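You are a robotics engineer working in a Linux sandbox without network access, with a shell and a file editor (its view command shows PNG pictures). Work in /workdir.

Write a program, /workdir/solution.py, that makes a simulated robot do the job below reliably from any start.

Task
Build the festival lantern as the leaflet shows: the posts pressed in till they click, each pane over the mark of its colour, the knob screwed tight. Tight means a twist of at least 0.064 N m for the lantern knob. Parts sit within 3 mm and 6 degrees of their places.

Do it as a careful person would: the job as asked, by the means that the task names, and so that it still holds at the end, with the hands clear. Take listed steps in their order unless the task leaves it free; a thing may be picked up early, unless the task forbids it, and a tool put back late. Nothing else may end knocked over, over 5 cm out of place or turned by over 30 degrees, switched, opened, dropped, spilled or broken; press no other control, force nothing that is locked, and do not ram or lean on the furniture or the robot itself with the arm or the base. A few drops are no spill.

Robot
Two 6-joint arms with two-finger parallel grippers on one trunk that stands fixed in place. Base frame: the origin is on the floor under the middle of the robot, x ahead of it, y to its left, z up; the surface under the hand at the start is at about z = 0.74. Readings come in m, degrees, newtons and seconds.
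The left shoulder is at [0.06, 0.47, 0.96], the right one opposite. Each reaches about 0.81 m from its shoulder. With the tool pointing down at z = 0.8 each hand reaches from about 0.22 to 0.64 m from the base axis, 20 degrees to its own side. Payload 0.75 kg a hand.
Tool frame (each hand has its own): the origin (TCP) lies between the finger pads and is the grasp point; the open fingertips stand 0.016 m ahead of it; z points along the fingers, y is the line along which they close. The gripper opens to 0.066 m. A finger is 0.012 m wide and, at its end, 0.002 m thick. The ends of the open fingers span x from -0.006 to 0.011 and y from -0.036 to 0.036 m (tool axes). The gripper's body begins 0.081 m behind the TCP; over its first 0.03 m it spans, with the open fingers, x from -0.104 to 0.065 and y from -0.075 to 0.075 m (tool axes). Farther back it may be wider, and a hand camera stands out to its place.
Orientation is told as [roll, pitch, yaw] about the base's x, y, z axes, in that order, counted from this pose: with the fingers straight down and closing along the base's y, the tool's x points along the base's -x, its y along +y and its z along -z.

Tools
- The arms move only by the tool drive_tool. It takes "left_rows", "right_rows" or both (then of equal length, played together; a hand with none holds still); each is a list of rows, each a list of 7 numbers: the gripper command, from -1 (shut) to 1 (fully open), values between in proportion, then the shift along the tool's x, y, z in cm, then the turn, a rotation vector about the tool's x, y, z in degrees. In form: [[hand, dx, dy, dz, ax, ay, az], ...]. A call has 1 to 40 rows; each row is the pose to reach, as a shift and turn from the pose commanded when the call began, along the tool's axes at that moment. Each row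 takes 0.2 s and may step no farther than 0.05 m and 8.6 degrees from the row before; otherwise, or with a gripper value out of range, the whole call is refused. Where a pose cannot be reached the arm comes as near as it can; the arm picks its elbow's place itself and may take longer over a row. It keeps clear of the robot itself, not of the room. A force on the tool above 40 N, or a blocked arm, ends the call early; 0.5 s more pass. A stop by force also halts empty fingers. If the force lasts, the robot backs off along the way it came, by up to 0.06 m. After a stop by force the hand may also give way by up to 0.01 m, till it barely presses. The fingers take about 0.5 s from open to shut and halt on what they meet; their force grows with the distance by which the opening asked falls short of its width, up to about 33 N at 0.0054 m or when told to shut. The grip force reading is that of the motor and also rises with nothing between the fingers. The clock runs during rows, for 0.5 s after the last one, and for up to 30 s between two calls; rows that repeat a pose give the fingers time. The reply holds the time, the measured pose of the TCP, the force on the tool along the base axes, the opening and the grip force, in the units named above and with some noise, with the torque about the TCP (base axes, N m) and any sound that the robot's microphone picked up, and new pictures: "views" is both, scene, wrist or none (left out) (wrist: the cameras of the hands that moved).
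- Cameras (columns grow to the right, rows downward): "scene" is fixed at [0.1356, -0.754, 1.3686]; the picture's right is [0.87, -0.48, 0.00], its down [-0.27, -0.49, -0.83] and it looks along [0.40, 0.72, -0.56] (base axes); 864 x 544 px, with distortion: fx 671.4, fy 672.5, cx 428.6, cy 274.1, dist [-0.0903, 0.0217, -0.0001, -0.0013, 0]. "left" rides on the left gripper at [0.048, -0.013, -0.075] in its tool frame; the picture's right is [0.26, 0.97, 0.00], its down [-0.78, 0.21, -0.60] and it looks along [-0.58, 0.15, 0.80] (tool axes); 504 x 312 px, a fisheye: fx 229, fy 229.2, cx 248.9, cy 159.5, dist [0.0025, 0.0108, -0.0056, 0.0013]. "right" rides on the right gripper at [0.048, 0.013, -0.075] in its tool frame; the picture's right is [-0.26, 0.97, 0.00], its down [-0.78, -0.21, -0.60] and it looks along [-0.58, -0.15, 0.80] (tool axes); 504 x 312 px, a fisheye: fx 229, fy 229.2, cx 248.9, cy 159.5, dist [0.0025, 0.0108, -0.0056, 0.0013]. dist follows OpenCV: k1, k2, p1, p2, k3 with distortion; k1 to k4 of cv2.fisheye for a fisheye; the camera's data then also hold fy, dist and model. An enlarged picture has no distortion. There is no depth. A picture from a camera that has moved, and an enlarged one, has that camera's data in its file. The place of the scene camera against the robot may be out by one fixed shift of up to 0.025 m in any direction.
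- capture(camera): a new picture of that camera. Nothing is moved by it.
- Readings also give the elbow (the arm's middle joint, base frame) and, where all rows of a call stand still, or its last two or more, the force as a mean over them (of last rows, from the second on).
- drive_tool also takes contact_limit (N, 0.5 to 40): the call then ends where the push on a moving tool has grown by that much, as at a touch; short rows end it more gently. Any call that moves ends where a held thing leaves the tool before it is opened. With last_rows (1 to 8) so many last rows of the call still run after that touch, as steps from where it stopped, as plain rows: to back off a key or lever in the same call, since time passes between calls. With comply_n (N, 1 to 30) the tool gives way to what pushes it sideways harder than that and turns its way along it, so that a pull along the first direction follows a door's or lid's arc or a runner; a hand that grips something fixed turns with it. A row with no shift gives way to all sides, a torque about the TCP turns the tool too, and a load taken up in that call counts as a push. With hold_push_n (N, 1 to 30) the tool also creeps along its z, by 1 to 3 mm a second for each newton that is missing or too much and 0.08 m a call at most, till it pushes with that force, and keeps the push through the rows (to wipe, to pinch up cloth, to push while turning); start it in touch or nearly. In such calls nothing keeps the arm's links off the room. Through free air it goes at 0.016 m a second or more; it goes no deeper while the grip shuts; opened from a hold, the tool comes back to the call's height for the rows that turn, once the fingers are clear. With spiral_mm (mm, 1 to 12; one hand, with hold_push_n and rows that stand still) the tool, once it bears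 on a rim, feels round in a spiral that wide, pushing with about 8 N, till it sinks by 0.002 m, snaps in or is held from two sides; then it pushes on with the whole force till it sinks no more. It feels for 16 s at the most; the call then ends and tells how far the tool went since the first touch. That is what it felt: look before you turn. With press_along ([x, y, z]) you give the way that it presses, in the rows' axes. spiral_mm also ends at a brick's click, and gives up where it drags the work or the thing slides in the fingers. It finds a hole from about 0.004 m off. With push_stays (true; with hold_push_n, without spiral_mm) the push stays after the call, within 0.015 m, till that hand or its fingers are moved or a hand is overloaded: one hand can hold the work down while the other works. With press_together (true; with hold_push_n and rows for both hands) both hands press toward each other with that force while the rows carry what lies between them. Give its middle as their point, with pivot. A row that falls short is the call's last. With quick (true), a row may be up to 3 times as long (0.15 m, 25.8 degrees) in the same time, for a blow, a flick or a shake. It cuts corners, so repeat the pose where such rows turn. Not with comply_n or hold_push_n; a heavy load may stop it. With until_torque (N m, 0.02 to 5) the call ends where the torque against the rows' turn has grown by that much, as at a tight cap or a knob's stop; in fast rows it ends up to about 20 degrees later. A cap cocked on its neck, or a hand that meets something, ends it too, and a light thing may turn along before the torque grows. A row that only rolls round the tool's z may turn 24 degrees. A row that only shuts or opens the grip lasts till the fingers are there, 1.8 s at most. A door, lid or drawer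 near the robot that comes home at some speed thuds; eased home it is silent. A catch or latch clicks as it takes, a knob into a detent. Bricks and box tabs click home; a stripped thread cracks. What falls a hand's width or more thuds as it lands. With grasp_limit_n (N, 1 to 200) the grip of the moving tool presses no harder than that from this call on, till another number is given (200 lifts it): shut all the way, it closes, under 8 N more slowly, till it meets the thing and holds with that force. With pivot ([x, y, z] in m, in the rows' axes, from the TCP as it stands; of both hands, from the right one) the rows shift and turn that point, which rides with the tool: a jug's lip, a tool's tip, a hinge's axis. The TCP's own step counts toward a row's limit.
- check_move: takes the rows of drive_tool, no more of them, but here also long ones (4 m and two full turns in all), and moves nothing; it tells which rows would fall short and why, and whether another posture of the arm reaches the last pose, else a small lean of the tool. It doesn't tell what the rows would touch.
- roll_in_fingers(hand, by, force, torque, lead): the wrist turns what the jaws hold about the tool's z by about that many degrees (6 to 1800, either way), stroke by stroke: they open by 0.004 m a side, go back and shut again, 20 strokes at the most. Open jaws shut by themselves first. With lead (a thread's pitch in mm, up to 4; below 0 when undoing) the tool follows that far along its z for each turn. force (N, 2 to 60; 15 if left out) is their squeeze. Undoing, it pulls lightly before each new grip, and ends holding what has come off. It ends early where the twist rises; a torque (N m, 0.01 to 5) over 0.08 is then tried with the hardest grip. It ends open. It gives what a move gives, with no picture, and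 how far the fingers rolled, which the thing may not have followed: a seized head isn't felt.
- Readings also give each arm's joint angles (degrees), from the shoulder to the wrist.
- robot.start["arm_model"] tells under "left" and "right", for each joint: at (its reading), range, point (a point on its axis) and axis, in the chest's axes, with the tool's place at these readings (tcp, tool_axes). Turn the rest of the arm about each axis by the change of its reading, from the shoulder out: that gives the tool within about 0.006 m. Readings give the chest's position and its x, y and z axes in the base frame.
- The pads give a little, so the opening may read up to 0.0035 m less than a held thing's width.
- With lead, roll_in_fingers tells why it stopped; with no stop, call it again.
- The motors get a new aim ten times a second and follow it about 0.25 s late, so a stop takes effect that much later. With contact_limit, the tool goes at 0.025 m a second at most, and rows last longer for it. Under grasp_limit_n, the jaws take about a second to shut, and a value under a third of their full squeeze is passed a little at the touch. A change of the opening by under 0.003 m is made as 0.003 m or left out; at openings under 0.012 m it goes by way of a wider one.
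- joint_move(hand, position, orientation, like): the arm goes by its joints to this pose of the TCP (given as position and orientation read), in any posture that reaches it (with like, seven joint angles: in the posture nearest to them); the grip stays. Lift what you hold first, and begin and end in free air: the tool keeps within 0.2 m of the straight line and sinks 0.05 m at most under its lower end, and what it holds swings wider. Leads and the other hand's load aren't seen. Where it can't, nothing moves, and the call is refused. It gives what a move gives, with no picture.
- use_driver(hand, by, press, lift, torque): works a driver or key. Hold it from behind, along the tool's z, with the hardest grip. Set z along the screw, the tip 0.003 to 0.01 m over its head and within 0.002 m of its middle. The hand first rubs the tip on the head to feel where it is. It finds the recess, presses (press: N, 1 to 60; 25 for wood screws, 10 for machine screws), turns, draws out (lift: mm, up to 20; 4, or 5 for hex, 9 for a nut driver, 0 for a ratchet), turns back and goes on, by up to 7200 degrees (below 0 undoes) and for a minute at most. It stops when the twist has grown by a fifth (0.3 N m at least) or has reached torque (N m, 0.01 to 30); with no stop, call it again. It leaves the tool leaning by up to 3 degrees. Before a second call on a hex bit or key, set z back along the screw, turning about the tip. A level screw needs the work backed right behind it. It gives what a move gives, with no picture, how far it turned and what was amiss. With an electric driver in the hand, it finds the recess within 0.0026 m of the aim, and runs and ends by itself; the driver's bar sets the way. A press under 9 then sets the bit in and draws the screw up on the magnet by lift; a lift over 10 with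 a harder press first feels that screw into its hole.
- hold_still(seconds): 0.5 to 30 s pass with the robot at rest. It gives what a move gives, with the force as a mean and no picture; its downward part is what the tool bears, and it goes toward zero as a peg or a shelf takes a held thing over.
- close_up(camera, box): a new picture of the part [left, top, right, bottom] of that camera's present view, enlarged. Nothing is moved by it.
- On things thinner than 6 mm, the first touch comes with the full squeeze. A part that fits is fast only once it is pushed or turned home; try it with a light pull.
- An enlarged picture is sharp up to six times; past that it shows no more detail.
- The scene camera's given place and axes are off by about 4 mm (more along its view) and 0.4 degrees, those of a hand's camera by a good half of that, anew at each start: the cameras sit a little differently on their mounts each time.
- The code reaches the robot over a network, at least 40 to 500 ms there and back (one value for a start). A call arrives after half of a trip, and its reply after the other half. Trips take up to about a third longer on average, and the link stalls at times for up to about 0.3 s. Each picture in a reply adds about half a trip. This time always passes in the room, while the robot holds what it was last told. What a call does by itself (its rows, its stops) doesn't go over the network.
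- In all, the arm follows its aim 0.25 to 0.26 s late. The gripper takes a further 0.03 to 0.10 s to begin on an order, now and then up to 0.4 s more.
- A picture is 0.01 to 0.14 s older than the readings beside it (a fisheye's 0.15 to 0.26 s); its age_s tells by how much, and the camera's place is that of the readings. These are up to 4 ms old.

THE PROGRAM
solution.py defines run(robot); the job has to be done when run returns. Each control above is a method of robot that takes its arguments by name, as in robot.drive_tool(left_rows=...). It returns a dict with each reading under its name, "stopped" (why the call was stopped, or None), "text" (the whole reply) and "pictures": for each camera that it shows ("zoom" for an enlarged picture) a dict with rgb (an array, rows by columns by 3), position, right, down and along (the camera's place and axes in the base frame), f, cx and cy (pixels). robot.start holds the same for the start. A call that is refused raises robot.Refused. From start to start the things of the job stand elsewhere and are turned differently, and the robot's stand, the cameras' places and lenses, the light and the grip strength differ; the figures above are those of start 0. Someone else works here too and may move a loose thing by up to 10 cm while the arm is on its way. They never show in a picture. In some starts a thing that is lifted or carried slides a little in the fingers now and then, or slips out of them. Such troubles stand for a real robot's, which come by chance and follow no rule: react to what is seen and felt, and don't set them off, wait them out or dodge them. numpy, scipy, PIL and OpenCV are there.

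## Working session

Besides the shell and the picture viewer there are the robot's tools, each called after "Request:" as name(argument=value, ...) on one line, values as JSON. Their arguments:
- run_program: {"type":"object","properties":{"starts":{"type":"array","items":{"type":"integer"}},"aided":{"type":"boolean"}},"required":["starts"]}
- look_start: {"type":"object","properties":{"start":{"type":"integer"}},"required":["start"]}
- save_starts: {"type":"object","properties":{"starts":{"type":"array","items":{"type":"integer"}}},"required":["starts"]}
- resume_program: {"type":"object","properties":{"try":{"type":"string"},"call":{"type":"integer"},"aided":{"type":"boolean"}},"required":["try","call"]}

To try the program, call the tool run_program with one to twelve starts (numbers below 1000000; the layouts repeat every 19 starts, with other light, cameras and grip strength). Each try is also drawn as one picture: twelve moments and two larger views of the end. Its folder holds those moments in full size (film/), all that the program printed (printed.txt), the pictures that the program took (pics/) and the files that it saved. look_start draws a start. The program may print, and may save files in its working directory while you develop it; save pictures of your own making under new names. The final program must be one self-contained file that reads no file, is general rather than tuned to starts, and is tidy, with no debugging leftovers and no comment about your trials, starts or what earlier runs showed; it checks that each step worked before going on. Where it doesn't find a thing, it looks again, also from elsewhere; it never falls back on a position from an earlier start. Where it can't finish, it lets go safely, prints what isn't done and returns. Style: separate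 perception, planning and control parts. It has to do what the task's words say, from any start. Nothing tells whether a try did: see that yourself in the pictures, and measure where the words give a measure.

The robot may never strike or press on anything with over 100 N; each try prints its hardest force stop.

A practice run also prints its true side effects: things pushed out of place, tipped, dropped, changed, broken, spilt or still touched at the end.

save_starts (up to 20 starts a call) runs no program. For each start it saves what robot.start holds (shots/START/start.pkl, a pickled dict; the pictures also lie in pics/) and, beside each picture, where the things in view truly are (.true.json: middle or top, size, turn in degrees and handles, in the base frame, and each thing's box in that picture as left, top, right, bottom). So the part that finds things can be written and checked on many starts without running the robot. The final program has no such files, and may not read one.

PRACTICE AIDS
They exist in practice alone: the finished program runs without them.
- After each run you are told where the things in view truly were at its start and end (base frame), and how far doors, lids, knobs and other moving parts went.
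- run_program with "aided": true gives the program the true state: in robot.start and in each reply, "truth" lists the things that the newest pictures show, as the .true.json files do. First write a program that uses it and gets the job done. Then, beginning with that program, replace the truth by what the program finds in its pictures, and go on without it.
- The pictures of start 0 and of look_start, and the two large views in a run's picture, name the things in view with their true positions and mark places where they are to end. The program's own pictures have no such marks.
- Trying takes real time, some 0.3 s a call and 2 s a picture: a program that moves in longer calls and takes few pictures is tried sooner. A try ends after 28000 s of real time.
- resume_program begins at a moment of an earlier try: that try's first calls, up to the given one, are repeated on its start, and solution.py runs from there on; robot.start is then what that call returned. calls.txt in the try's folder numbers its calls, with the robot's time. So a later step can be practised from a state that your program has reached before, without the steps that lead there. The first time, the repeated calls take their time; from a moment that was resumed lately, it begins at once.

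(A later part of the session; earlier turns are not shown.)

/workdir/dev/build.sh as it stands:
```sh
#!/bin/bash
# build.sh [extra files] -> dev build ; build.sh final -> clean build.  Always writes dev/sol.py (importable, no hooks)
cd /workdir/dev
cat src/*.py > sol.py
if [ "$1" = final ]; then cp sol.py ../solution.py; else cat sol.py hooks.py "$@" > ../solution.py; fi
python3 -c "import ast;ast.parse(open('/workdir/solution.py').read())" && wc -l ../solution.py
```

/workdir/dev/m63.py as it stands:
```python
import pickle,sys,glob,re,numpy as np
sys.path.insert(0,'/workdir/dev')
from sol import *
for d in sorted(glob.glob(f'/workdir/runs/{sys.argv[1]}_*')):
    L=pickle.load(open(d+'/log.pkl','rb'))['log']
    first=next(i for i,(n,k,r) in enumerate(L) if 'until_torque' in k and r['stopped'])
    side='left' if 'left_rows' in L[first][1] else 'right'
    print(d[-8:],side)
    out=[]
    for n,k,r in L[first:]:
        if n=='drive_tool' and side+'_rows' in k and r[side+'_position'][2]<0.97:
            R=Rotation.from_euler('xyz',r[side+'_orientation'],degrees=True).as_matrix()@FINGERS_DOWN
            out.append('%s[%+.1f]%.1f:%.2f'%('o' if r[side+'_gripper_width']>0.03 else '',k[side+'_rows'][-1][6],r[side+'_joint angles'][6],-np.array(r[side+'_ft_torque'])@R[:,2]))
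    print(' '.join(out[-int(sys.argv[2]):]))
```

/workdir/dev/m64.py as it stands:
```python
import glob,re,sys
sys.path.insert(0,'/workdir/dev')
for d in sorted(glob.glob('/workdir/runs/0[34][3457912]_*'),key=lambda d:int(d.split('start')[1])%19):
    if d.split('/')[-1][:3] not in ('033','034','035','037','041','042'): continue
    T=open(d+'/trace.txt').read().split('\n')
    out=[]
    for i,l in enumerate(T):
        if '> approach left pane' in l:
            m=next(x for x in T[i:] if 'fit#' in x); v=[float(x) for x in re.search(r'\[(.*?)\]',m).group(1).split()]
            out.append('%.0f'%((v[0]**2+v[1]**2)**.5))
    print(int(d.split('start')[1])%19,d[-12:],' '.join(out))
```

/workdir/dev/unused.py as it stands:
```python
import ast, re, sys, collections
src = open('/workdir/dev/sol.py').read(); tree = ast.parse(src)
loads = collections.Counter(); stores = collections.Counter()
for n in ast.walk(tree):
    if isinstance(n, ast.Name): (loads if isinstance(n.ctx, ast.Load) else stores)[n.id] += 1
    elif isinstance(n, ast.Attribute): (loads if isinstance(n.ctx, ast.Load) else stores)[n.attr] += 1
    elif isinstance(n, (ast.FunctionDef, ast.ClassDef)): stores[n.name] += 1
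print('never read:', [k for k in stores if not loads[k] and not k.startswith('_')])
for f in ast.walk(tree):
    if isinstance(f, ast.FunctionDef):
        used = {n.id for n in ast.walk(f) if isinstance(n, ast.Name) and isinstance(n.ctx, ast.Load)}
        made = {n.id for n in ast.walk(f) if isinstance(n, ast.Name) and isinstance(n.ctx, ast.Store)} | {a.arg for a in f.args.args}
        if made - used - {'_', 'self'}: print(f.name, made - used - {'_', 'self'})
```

Request:
run_program(starts=[214,205,209,208,198,221], aided=true)

```text
start 214: the program ran to its end; ended at 661 s after 419 calls; force stops 0; side effects: none; picture: runs/044_start214/film.png
truly, at the start (base frame, m): lantern base middle [0.35, -0.199, 0.751], turned -19.0 degrees; electric candle middle [0.64, -0.401, 0.769], turned -81.0 degrees; pink lantern pane middle [0.405, 0.183, 0.796], turned -88.0 degrees; orange lantern pane middle [0.267, 0.178, 0.796], turned -88.0 degrees; teal lantern pane middle [0.451, 0.185, 0.796], turned -88.0 degrees; pink lantern pane middle [0.497, 0.186, 0.796], turned -88.0 degrees; orange lantern pane middle [0.359, 0.181, 0.796], turned -88.0 degrees; teal lantern pane middle [0.313, 0.18, 0.796], turned -88.0 degrees; lantern crown ring middle [0.312, -0.44, 0.757], turned -90.0 degrees; lantern dome middle [0.448, -0.44, 0.776], turned -90.0 degrees; lantern post middle [0.271, 0.058, 0.81], turned -88.0 degrees; lantern post middle [0.317, 0.06, 0.81], turned -88.0 degrees; lantern post middle [0.363, 0.061, 0.81], turned -88.0 degrees; lantern post middle [0.409, 0.063, 0.81], turned -88.0 degrees; lantern post middle [0.455, 0.065, 0.81], turned -88.0 degrees; lantern post middle [0.501, 0.066, 0.81], turned -88.0 degrees
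truly, at the end (base frame, m): lantern base middle [0.292, -0.073, 0.751], turned 52.0 degrees; electric candle middle [0.292, -0.073, 0.783], turned -49.0 degrees; pink lantern pane middle [0.405, 0.183, 0.796], turned -88.0 degrees; orange lantern pane middle [0.267, 0.178, 0.796], turned -88.0 degrees; teal lantern pane middle [0.451, 0.184, 0.796], turned -88.0 degrees; pink lantern pane middle [0.497, 0.186, 0.796], turned -88.0 degrees; orange lantern pane middle [0.359, 0.181, 0.796], turned -88.0 degrees; teal lantern pane middle [0.313, 0.179, 0.796], turned -88.0 degrees; lantern crown ring middle [0.312, -0.44, 0.757], turned -90.0 degrees; lantern dome middle [0.448, -0.44, 0.776], turned -90.0 degrees; lantern post middle [0.316, -0.13, 0.813], turned 112.0 degrees; lantern post middle [0.354, -0.081, 0.813], turned -68.0 degrees; lantern post middle [0.254, -0.121, 0.813], turned -127.0 degrees; lantern post middle [0.331, -0.024, 0.813], turned -127.0 degrees; lantern post middle [0.231, -0.064, 0.813], turned 172.0 degrees; lantern post middle [0.269, -0.015, 0.813], turned -128.0 degrees
The lantern is built and its knob is tight.
left to do 0 []
real 749 s pics 114 cpu 73

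start 205: the program ran to its end; ended at 575 s after 375 calls; force stops 0; side effects: none; picture: runs/044_start205/film.png
truly, at the start (base frame, m): lantern base middle [0.446, 0.049, 0.751], turned 176.0 degrees; electric candle middle [0.58, -0.139, 0.769], turned -96.0 degrees; pink lantern pane middle [0.48, 0.385, 0.796], turned -98.0 degrees; orange lantern pane middle [0.343, 0.404, 0.796], turned -98.0 degrees; teal lantern pane middle [0.525, 0.379, 0.796], turned -98.0 degrees; pink lantern pane middle [0.571, 0.373, 0.796], turned -98.0 degrees; orange lantern pane middle [0.434, 0.391, 0.796], turned -98.0 degrees; teal lantern pane middle [0.389, 0.398, 0.796], turned -98.0 degrees; lantern crown ring middle [0.362, -0.24, 0.757], turned -90.0 degrees; lantern dome middle [0.498, -0.24, 0.776], turned -90.0 degrees; lantern post middle [0.327, 0.285, 0.81], turned -98.0 degrees; lantern post middle [0.373, 0.279, 0.81], turned -98.0 degrees; lantern post middle [0.418, 0.273, 0.81], turned -98.0 degrees; lantern post middle [0.464, 0.266, 0.81], turned -98.0 degrees; lantern post middle [0.51, 0.26, 0.81], turned -98.0 degrees; lantern post middle [0.555, 0.254, 0.81], turned -98.0 degrees
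truly, at the end (base frame, m): lantern base middle [0.312, -0.007, 0.751], turned -154.0 degrees; electric candle middle [0.312, -0.008, 0.783], turned -69.0 degrees; pink lantern pane middle [0.48, 0.385, 0.796], turned -97.0 degrees; orange lantern pane middle [0.343, 0.403, 0.796], turned -97.0 degrees; teal lantern pane middle [0.526, 0.379, 0.796], turned -97.0 degrees; pink lantern pane middle [0.571, 0.373, 0.796], turned -97.0 degrees; orange lantern pane middle [0.434, 0.391, 0.796], turned -97.0 degrees; teal lantern pane middle [0.389, 0.397, 0.796], turned -97.0 degrees; lantern crown ring middle [0.362, -0.24, 0.757], turned -90.0 degrees; lantern dome middle [0.498, -0.24, 0.776], turned -90.0 degrees; lantern post middle [0.364, -0.042, 0.813], turned -154.0 degrees; lantern post middle [0.308, -0.069, 0.813], turned -153.0 degrees; lantern post middle [0.368, 0.02, 0.813], turned -154.0 degrees; lantern post middle [0.256, -0.034, 0.813], turned -153.0 degrees; lantern post middle [0.316, 0.055, 0.813], turned -154.0 degrees; lantern post middle [0.261, 0.028, 0.813], turned -155.0 degrees
The lantern is built and its knob is tight.
left to do 0 []
real 647 s pics 99 cpu 66

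start 209: the program ran to its end; ended at 606 s after 369 calls; force stops 0; side effects: none; picture: runs/044_start209/film.png
truly, at the start (base frame, m): lantern base middle [0.466, 0.046, 0.751], turned -140.0 degrees; electric candle middle [0.555, -0.152, 0.773], turned -90.0 degrees; pink lantern pane middle [0.514, 0.369, 0.796], turned -92.0 degrees; orange lantern pane middle [0.376, 0.373, 0.796], turned -92.0 degrees; teal lantern pane middle [0.56, 0.367, 0.796], turned -92.0 degrees; pink lantern pane middle [0.606, 0.366, 0.796], turned -92.0 degrees; orange lantern pane middle [0.468, 0.37, 0.796], turned -92.0 degrees; teal lantern pane middle [0.422, 0.371, 0.796], turned -92.0 degrees; lantern crown ring middle [0.412, -0.24, 0.757], turned -90.0 degrees; lantern dome middle [0.556, -0.291, 0.776], turned 67.0 degrees; lantern post middle [0.373, 0.253, 0.81], turned -92.0 degrees; lantern post middle [0.419, 0.251, 0.81], turned -92.0 degrees; lantern post middle [0.465, 0.25, 0.81], turned -92.0 degrees; lantern post middle [0.511, 0.249, 0.81], turned -92.0 degrees; lantern post middle [0.557, 0.247, 0.81], turned -92.0 degrees; lantern post middle [0.603, 0.246, 0.81], turned -92.0 degrees
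truly, at the end (base frame, m): lantern base middle [0.348, -0.023, 0.751], turned -155.0 degrees; electric candle middle [0.348, -0.023, 0.783], turned -84.0 degrees; pink lantern pane middle [0.514, 0.368, 0.796], turned -91.0 degrees; orange lantern pane middle [0.376, 0.372, 0.796], turned -92.0 degrees; teal lantern pane middle [0.56, 0.367, 0.796], turned -91.0 degrees; pink lantern pane middle [0.606, 0.366, 0.796], turned -91.0 degrees; orange lantern pane middle [0.468, 0.37, 0.796], turned -91.0 degrees; teal lantern pane middle [0.422, 0.371, 0.796], turned -92.0 degrees; lantern crown ring middle [0.412, -0.24, 0.757], turned -90.0 degrees; lantern dome middle [0.556, -0.291, 0.776], turned 67.0 degrees; lantern post middle [0.343, -0.085, 0.813], turned -154.0 degrees; lantern post middle [0.399, -0.059, 0.813], turned -154.0 degrees; lantern post middle [0.404, 0.003, 0.813], turned -155.0 degrees; lantern post middle [0.292, -0.05, 0.813], turned -154.0 degrees; lantern post middle [0.353, 0.039, 0.813], turned -155.0 degrees; lantern post middle [0.297, 0.012, 0.813], turned -155.0 degrees
The lantern is built and its knob is tight.
left to do 0 []
real 681 s pics 101 cpu 67

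start 208: the program ran to its end; ended at 647 s after 416 calls; force stops 0; side effects: none; picture: runs/044_start208/film.png
truly, at the start (base frame, m): lantern base middle [0.366, -0.164, 0.751], turned -58.0 degrees; electric candle middle [0.58, -0.4, 0.769], turned 96.0 degrees; pink lantern pane middle [0.388, 0.165, 0.796], turned -90.0 degrees; orange lantern pane middle [0.25, 0.165, 0.796], turned -90.0 degrees; teal lantern pane middle [0.434, 0.165, 0.796], turned -90.0 degrees; pink lantern pane middle [0.48, 0.165, 0.796], turned -90.0 degrees; orange lantern pane middle [0.342, 0.165, 0.796], turned -90.0 degrees; teal lantern pane middle [0.296, 0.165, 0.796], turned -90.0 degrees; lantern crown ring middle [0.312, -0.44, 0.757], turned -90.0 degrees; lantern dome middle [0.448, -0.44, 0.776], turned -90.0 degrees; lantern post middle [0.25, 0.045, 0.81], turned -90.0 degrees; lantern post middle [0.296, 0.045, 0.81], turned -90.0 degrees; lantern post middle [0.342, 0.045, 0.81], turned -90.0 degrees; lantern post middle [0.388, 0.045, 0.81], turned -90.0 degrees; lantern post middle [0.434, 0.045, 0.81], turned -90.0 degrees; lantern post middle [0.48, 0.045, 0.81], turned -90.0 degrees
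truly, at the end (base frame, m): lantern base middle [0.288, -0.09, 0.751], turned -126.0 degrees; electric candle middle [0.288, -0.09, 0.783], turned 169.0 degrees; pink lantern pane middle [0.388, 0.165, 0.796], turned -90.0 degrees; orange lantern pane middle [0.25, 0.165, 0.796], turned -90.0 degrees; teal lantern pane middle [0.434, 0.165, 0.796], turned -90.0 degrees; pink lantern pane middle [0.48, 0.165, 0.796], turned -90.0 degrees; orange lantern pane middle [0.342, 0.165, 0.796], turned -90.0 degrees; teal lantern pane middle [0.296, 0.165, 0.796], turned -90.0 degrees; lantern crown ring middle [0.312, -0.44, 0.757], turned -90.0 degrees; lantern dome middle [0.448, -0.44, 0.776], turned -90.0 degrees; lantern post middle [0.313, -0.147, 0.813], turned 114.0 degrees; lantern post middle [0.251, -0.14, 0.813], turned -125.0 degrees; lantern post middle [0.35, -0.097, 0.813], turned -67.0 degrees; lantern post middle [0.226, -0.083, 0.813], turned 174.0 degrees; lantern post middle [0.325, -0.04, 0.813], turned -126.0 degrees; lantern post middle [0.263, -0.033, 0.813], turned -127.0 degrees
The lantern is built and its knob is tight.
left to do 0 ['64:the lantern did not follow the hand']
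real 735 s pics 111 cpu 71

start 198: the program ran to its end; ended at 729 s after 403 calls; force stops 0; side effects: none; picture: runs/044_start198/film.png
truly, at the start (base frame, m): lantern base middle [0.404, 0.092, 0.751], turned 29.0 degrees; electric candle middle [0.666, -0.153, 0.769], turned -180.0 degrees; pink lantern pane middle [0.45, 0.416, 0.796], turned -89.0 degrees; orange lantern pane middle [0.312, 0.414, 0.796], turned -89.0 degrees; teal lantern pane middle [0.496, 0.417, 0.796], turned -89.0 degrees; pink lantern pane middle [0.542, 0.418, 0.796], turned -89.0 degrees; orange lantern pane middle [0.404, 0.416, 0.796], turned -89.0 degrees; teal lantern pane middle [0.358, 0.415, 0.796], turned -89.0 degrees; lantern crown ring middle [0.362, -0.19, 0.757], turned -90.0 degrees; lantern dome middle [0.376, -0.371, 0.772], turned -40.0 degrees; lantern post middle [0.314, 0.294, 0.81], turned -89.0 degrees; lantern post middle [0.36, 0.295, 0.81], turned -89.0 degrees; lantern post middle [0.406, 0.296, 0.81], turned -89.0 degrees; lantern post middle [0.452, 0.297, 0.81], turned -89.0 degrees; lantern post middle [0.498, 0.297, 0.81], turned -89.0 degrees; lantern post middle [0.544, 0.298, 0.81], turned -89.0 degrees
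truly, at the end (base frame, m): lantern base middle [0.289, 0.027, 0.751], turned 28.0 degrees; electric candle middle [0.289, 0.027, 0.783], turned -133.0 degrees; pink lantern pane middle [0.45, 0.416, 0.796], turned -89.0 degrees; orange lantern pane middle [0.312, 0.414, 0.796], turned -89.0 degrees; teal lantern pane middle [0.496, 0.417, 0.796], turned -89.0 degrees; pink lantern pane middle [0.542, 0.418, 0.796], turned -89.0 degrees; orange lantern pane middle [0.404, 0.416, 0.796], turned -89.0 degrees; teal lantern pane middle [0.358, 0.415, 0.796], turned -89.0 degrees; lantern crown ring middle [0.362, -0.19, 0.757], turned -90.0 degrees; lantern dome middle [0.376, -0.371, 0.772], turned -40.0 degrees; lantern post middle [0.287, -0.035, 0.813], turned -151.0 degrees; lantern post middle [0.342, -0.006, 0.813], turned -152.0 degrees; lantern post middle [0.235, -0.001, 0.813], turned -152.0 degrees; lantern post middle [0.344, 0.056, 0.813], turned -152.0 degrees; lantern post middle [0.237, 0.06, 0.813], turned -152.0 degrees; lantern post middle [0.292, 0.089, 0.813], turned -152.0 degrees
The lantern is built and its knob is tight.
left to do 0 ['69:the candle is not where it was']
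real 817 s pics 117 cpu 84

start 221: the program ran to its end; ended at 635 s after 385 calls; force stops 0; side effects: none; picture: runs/044_start221/film.png
truly, at the start (base frame, m): lantern base middle [0.454, -0.102, 0.751], turned -122.0 degrees; electric candle middle [0.678, -0.467, 0.769], turned 171.0 degrees; pink lantern pane middle [0.512, 0.212, 0.796], turned -90.0 degrees; orange lantern pane middle [0.374, 0.213, 0.796], turned -90.0 degrees; teal lantern pane middle [0.558, 0.212, 0.796], turned -90.0 degrees; pink lantern pane middle [0.604, 0.212, 0.796], turned -90.0 degrees; orange lantern pane middle [0.466, 0.213, 0.796], turned -90.0 degrees; teal lantern pane middle [0.42, 0.213, 0.796], turned -90.0 degrees; lantern crown ring middle [0.412, -0.39, 0.757], turned -90.0 degrees; lantern dome middle [0.548, -0.39, 0.776], turned -90.0 degrees; lantern post middle [0.373, 0.093, 0.81], turned -90.0 degrees; lantern post middle [0.419, 0.093, 0.81], turned -90.0 degrees; lantern post middle [0.465, 0.093, 0.81], turned -90.0 degrees; lantern post middle [0.511, 0.092, 0.81], turned -90.0 degrees; lantern post middle [0.557, 0.092, 0.81], turned -90.0 degrees; lantern post middle [0.603, 0.092, 0.81], turned -90.0 degrees
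truly, at the end (base frame, m): lantern base middle [0.351, -0.059, 0.751], turned -119.0 degrees; electric candle middle [0.351, -0.059, 0.783], turned -127.0 degrees; pink lantern pane middle [0.511, 0.213, 0.796], turned -91.0 degrees; orange lantern pane middle [0.373, 0.215, 0.796], turned -91.0 degrees; teal lantern pane middle [0.557, 0.212, 0.796], turned -91.0 degrees; pink lantern pane middle [0.603, 0.212, 0.796], turned -91.0 degrees; orange lantern pane middle [0.465, 0.214, 0.796], turned -91.0 degrees; teal lantern pane middle [0.419, 0.214, 0.796], turned -91.0 degrees; lantern crown ring middle [0.412, -0.39, 0.757], turned -90.0 degrees; lantern dome middle [0.548, -0.39, 0.776], turned -90.0 degrees; lantern post middle [0.383, -0.111, 0.813], turned 122.0 degrees; lantern post middle [0.413, -0.057, 0.813], turned -58.0 degrees; lantern post middle [0.321, -0.113, 0.813], turned -118.0 degrees; lantern post middle [0.289, -0.06, 0.813], turned -178.0 degrees; lantern post middle [0.381, -0.004, 0.813], turned -119.0 degrees; lantern post middle [0.319, -0.006, 0.813], turned -119.0 degrees
The lantern is built and its knob is tight.
left to do 0 []
real 697 s pics 96 cpu 64
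```

```bash
cd /workdir; for d in runs/044_*; do grep -E "< twist_of|> press_home" $d/trace.txt | awk '{ if ($4=="press_home") printf " |"; else printf " %.0f", $5*57.3}'; echo; done; python3 dev/m63.py 043 9 | cut -c1-260; python3 dev/m64.py >/dev/null; for d in runs/043_*; do grep -A3 "> approach left pane" $d/trace.txt | grep fit# | sed 's/.*\[\(.*\)\] at.*/\1/' | awk '{printf "%.0f ", sqrt($1*$1+$2*$2)}'; grep -E "screw (True|False)|wind_up (True|False)" $d/trace.txt | awk '{printf "%s%s%s ", substr($3,1,1), substr($4,1,1), $6}'; echo ${d: -3}; done
```

```text
 | 2 0 1 | 1 1 0 0 | 5 0 0 0 0 | 3 -0 0 0 -0 | 7 0 0 0 0 | 6 0 0 0
 | 0 0 0 | 1 1 | 3 0 0 0 | 0 0 0 0 | | -4 -0 -0
 | -2 | 1 1 | -3 -1 -0 -0 -0 | 5 0 0 -0 | -1 -0 -0 | -4 -1 0 0
 | 5 1 1 1 | -3 -0 0 | -5 -0 -0 -0 | -3 -0 | -0 -0 -0 -0 | 0 0
 | -1 | -5 -0 0 -0 | 1 1 | -5 -1 -0 0 0 | 4 0 0 | 4 0 0 0 0
 | -1 -1 | -0 -0 -0 | -3 0 -0 | -0 -0 | -0 | -2 0
start205 right
[+1.5]-155.1:0.02 [+1.5]-153.7:0.14 [+1.5]-152.3:0.10 [+1.5]-151.3:0.18 [-0.4]-150.1:0.08 o[+0.0]-149.6:0.00 o[-15.2]-164.7:-0.02 o[+0.3]-164.7:-0.04 o[-0.0]-164.7:-0.03
start208 right
o[-0.0]-164.5:0.00 [+0.0]-164.5:0.03 [-0.0]-164.5:0.02 [+1.5]-164.3:0.19 [-0.0]-163.4:0.08 o[-0.0]-163.2:0.01 o[-1.9]-164.7:0.01 o[+0.2]-164.7:-0.02 o[-0.0]-164.7:-0.00
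start209 right
[-0.0]-165.5:0.03 [-0.2]-165.6:0.04 [+1.5]-165.3:0.15 [+1.5]-163.6:0.16 [-0.2]-162.6:0.01 o[-0.0]-162.7:0.01 o[-2.7]-165.0:-0.01 o[-0.2]-165.3:0.02 o[-0.0]-165.3:-0.05
start210 right
[-0.0]-165.3:-0.01 [-0.2]-165.3:-0.01 [+1.5]-165.2:0.10 [+1.5]-164.1:0.17 [+0.0]-163.2:0.09 o[+0.0]-163.2:0.01 o[-2.8]-165.1:-0.01 o[-0.1]-165.1:-0.01 o[+0.0]-165.1:-0.01
start214 right
[+0.0]-165.1:-0.06 [+0.0]-165.0:0.04 [+1.5]-164.9:0.12 [+1.5]-163.8:0.24 [-0.3]-163.5:0.16 o[+0.0]-162.4:-0.02 o[-2.8]-164.7:-0.01 o[+0.3]-164.8:-0.00 o[+0.0]-164.8:0.00
start215 right
[-0.0]-165.6:-0.01 [-0.2]-165.7:0.03 [+1.5]-165.5:0.13 [+1.5]-164.8:0.24 [+0.1]-164.0:0.13 o[-0.0]-162.8:-0.06 o[-2.7]-165.0:-0.00 o[+0.1]-165.0:-0.03 o[+0.0]-165.0:-0.02
start218 right
[+1.5]-165.5:0.10 [+1.5]-163.8:0.11 [+1.5]-162.3:0.14 [+1.5]-161.5:0.21 [-0.3]-160.5:0.10 o[+0.0]-160.1:0.01 o[-5.6]-165.1:0.03 o[-0.1]-165.4:-0.02 o[+0.0]-165.4:-0.00
start221 right
[+1.5]-162.6:0.10 [+1.5]-161.2:0.12 [+1.5]-159.6:0.14 [+1.5]-158.8:0.28 [+0.1]-157.7:0.09 o[+0.0]-157.3:-0.01 o[-8.6]-165.4:0.01 o[-0.8]-166.2:-0.04 o[+0.0]-166.2:-0.02
1 1 0 1 0 0 sF9.0 sF9.0 sF9.0 sF9.0 sF9.0 sF9.0 sT9.0 wT9.0 205
1 2 1 1 2 2 sF9.0 sF9.0 sF9.0 sF9.0 sF9.0 sF9.0 sF9.0 sT9.0 wT9.0 208
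1 1 0 1 1 2 sF9.0 sF9.0 sF9.0 sF9.0 sF9.0 sF9.0 sT9.0 wT9.0 209
3 3 2 3 2 4 sF9.0 sF9.0 sF9.0 sF9.0 sF9.0 sF9.0 sT9.0 wT9.0 210
2 1 1 3 4 3 sF9.0 sF9.0 sF9.0 sF9.0 sF9.0 sF9.0 sT9.0 wT9.0 214
0 2 1 1 3 1 sF9.0 sF9.0 sF9.0 sF9.0 sF9.0 sF9.0 sT9.0 wT9.0 215
2 2 2 4 2 3 sF9.0 sF9.0 sF9.0 sF9.0 sF9.0 sF9.0 sT9.0 wT9.0 218
0 2 1 0 1 1 sF9.0 sF9.0 sF9.0 sF9.0 sF9.0 sF9.0 sF9.0 sT9.0 wT9.0 221Traceback (most recent call last):
  File "/workdir/dev/m64.py", line 5, in <module>
    T=open(d+'/trace.txt').read().split('\n')
      ~~~~^^^^^^^^^^^^^^^^
FileNotFoundError: [Errno 2] No such file or directory: '/workdir/runs/034_start171/trace.txt'
```

```bash
cd /workdir && dev/build.sh && python3 dev/unused.py; grep -n '.\{121,\}' dev/sol.py; cp -r dev/src dev/src_045
```

```text
2636 ../solution.py
never read: ['run']
```

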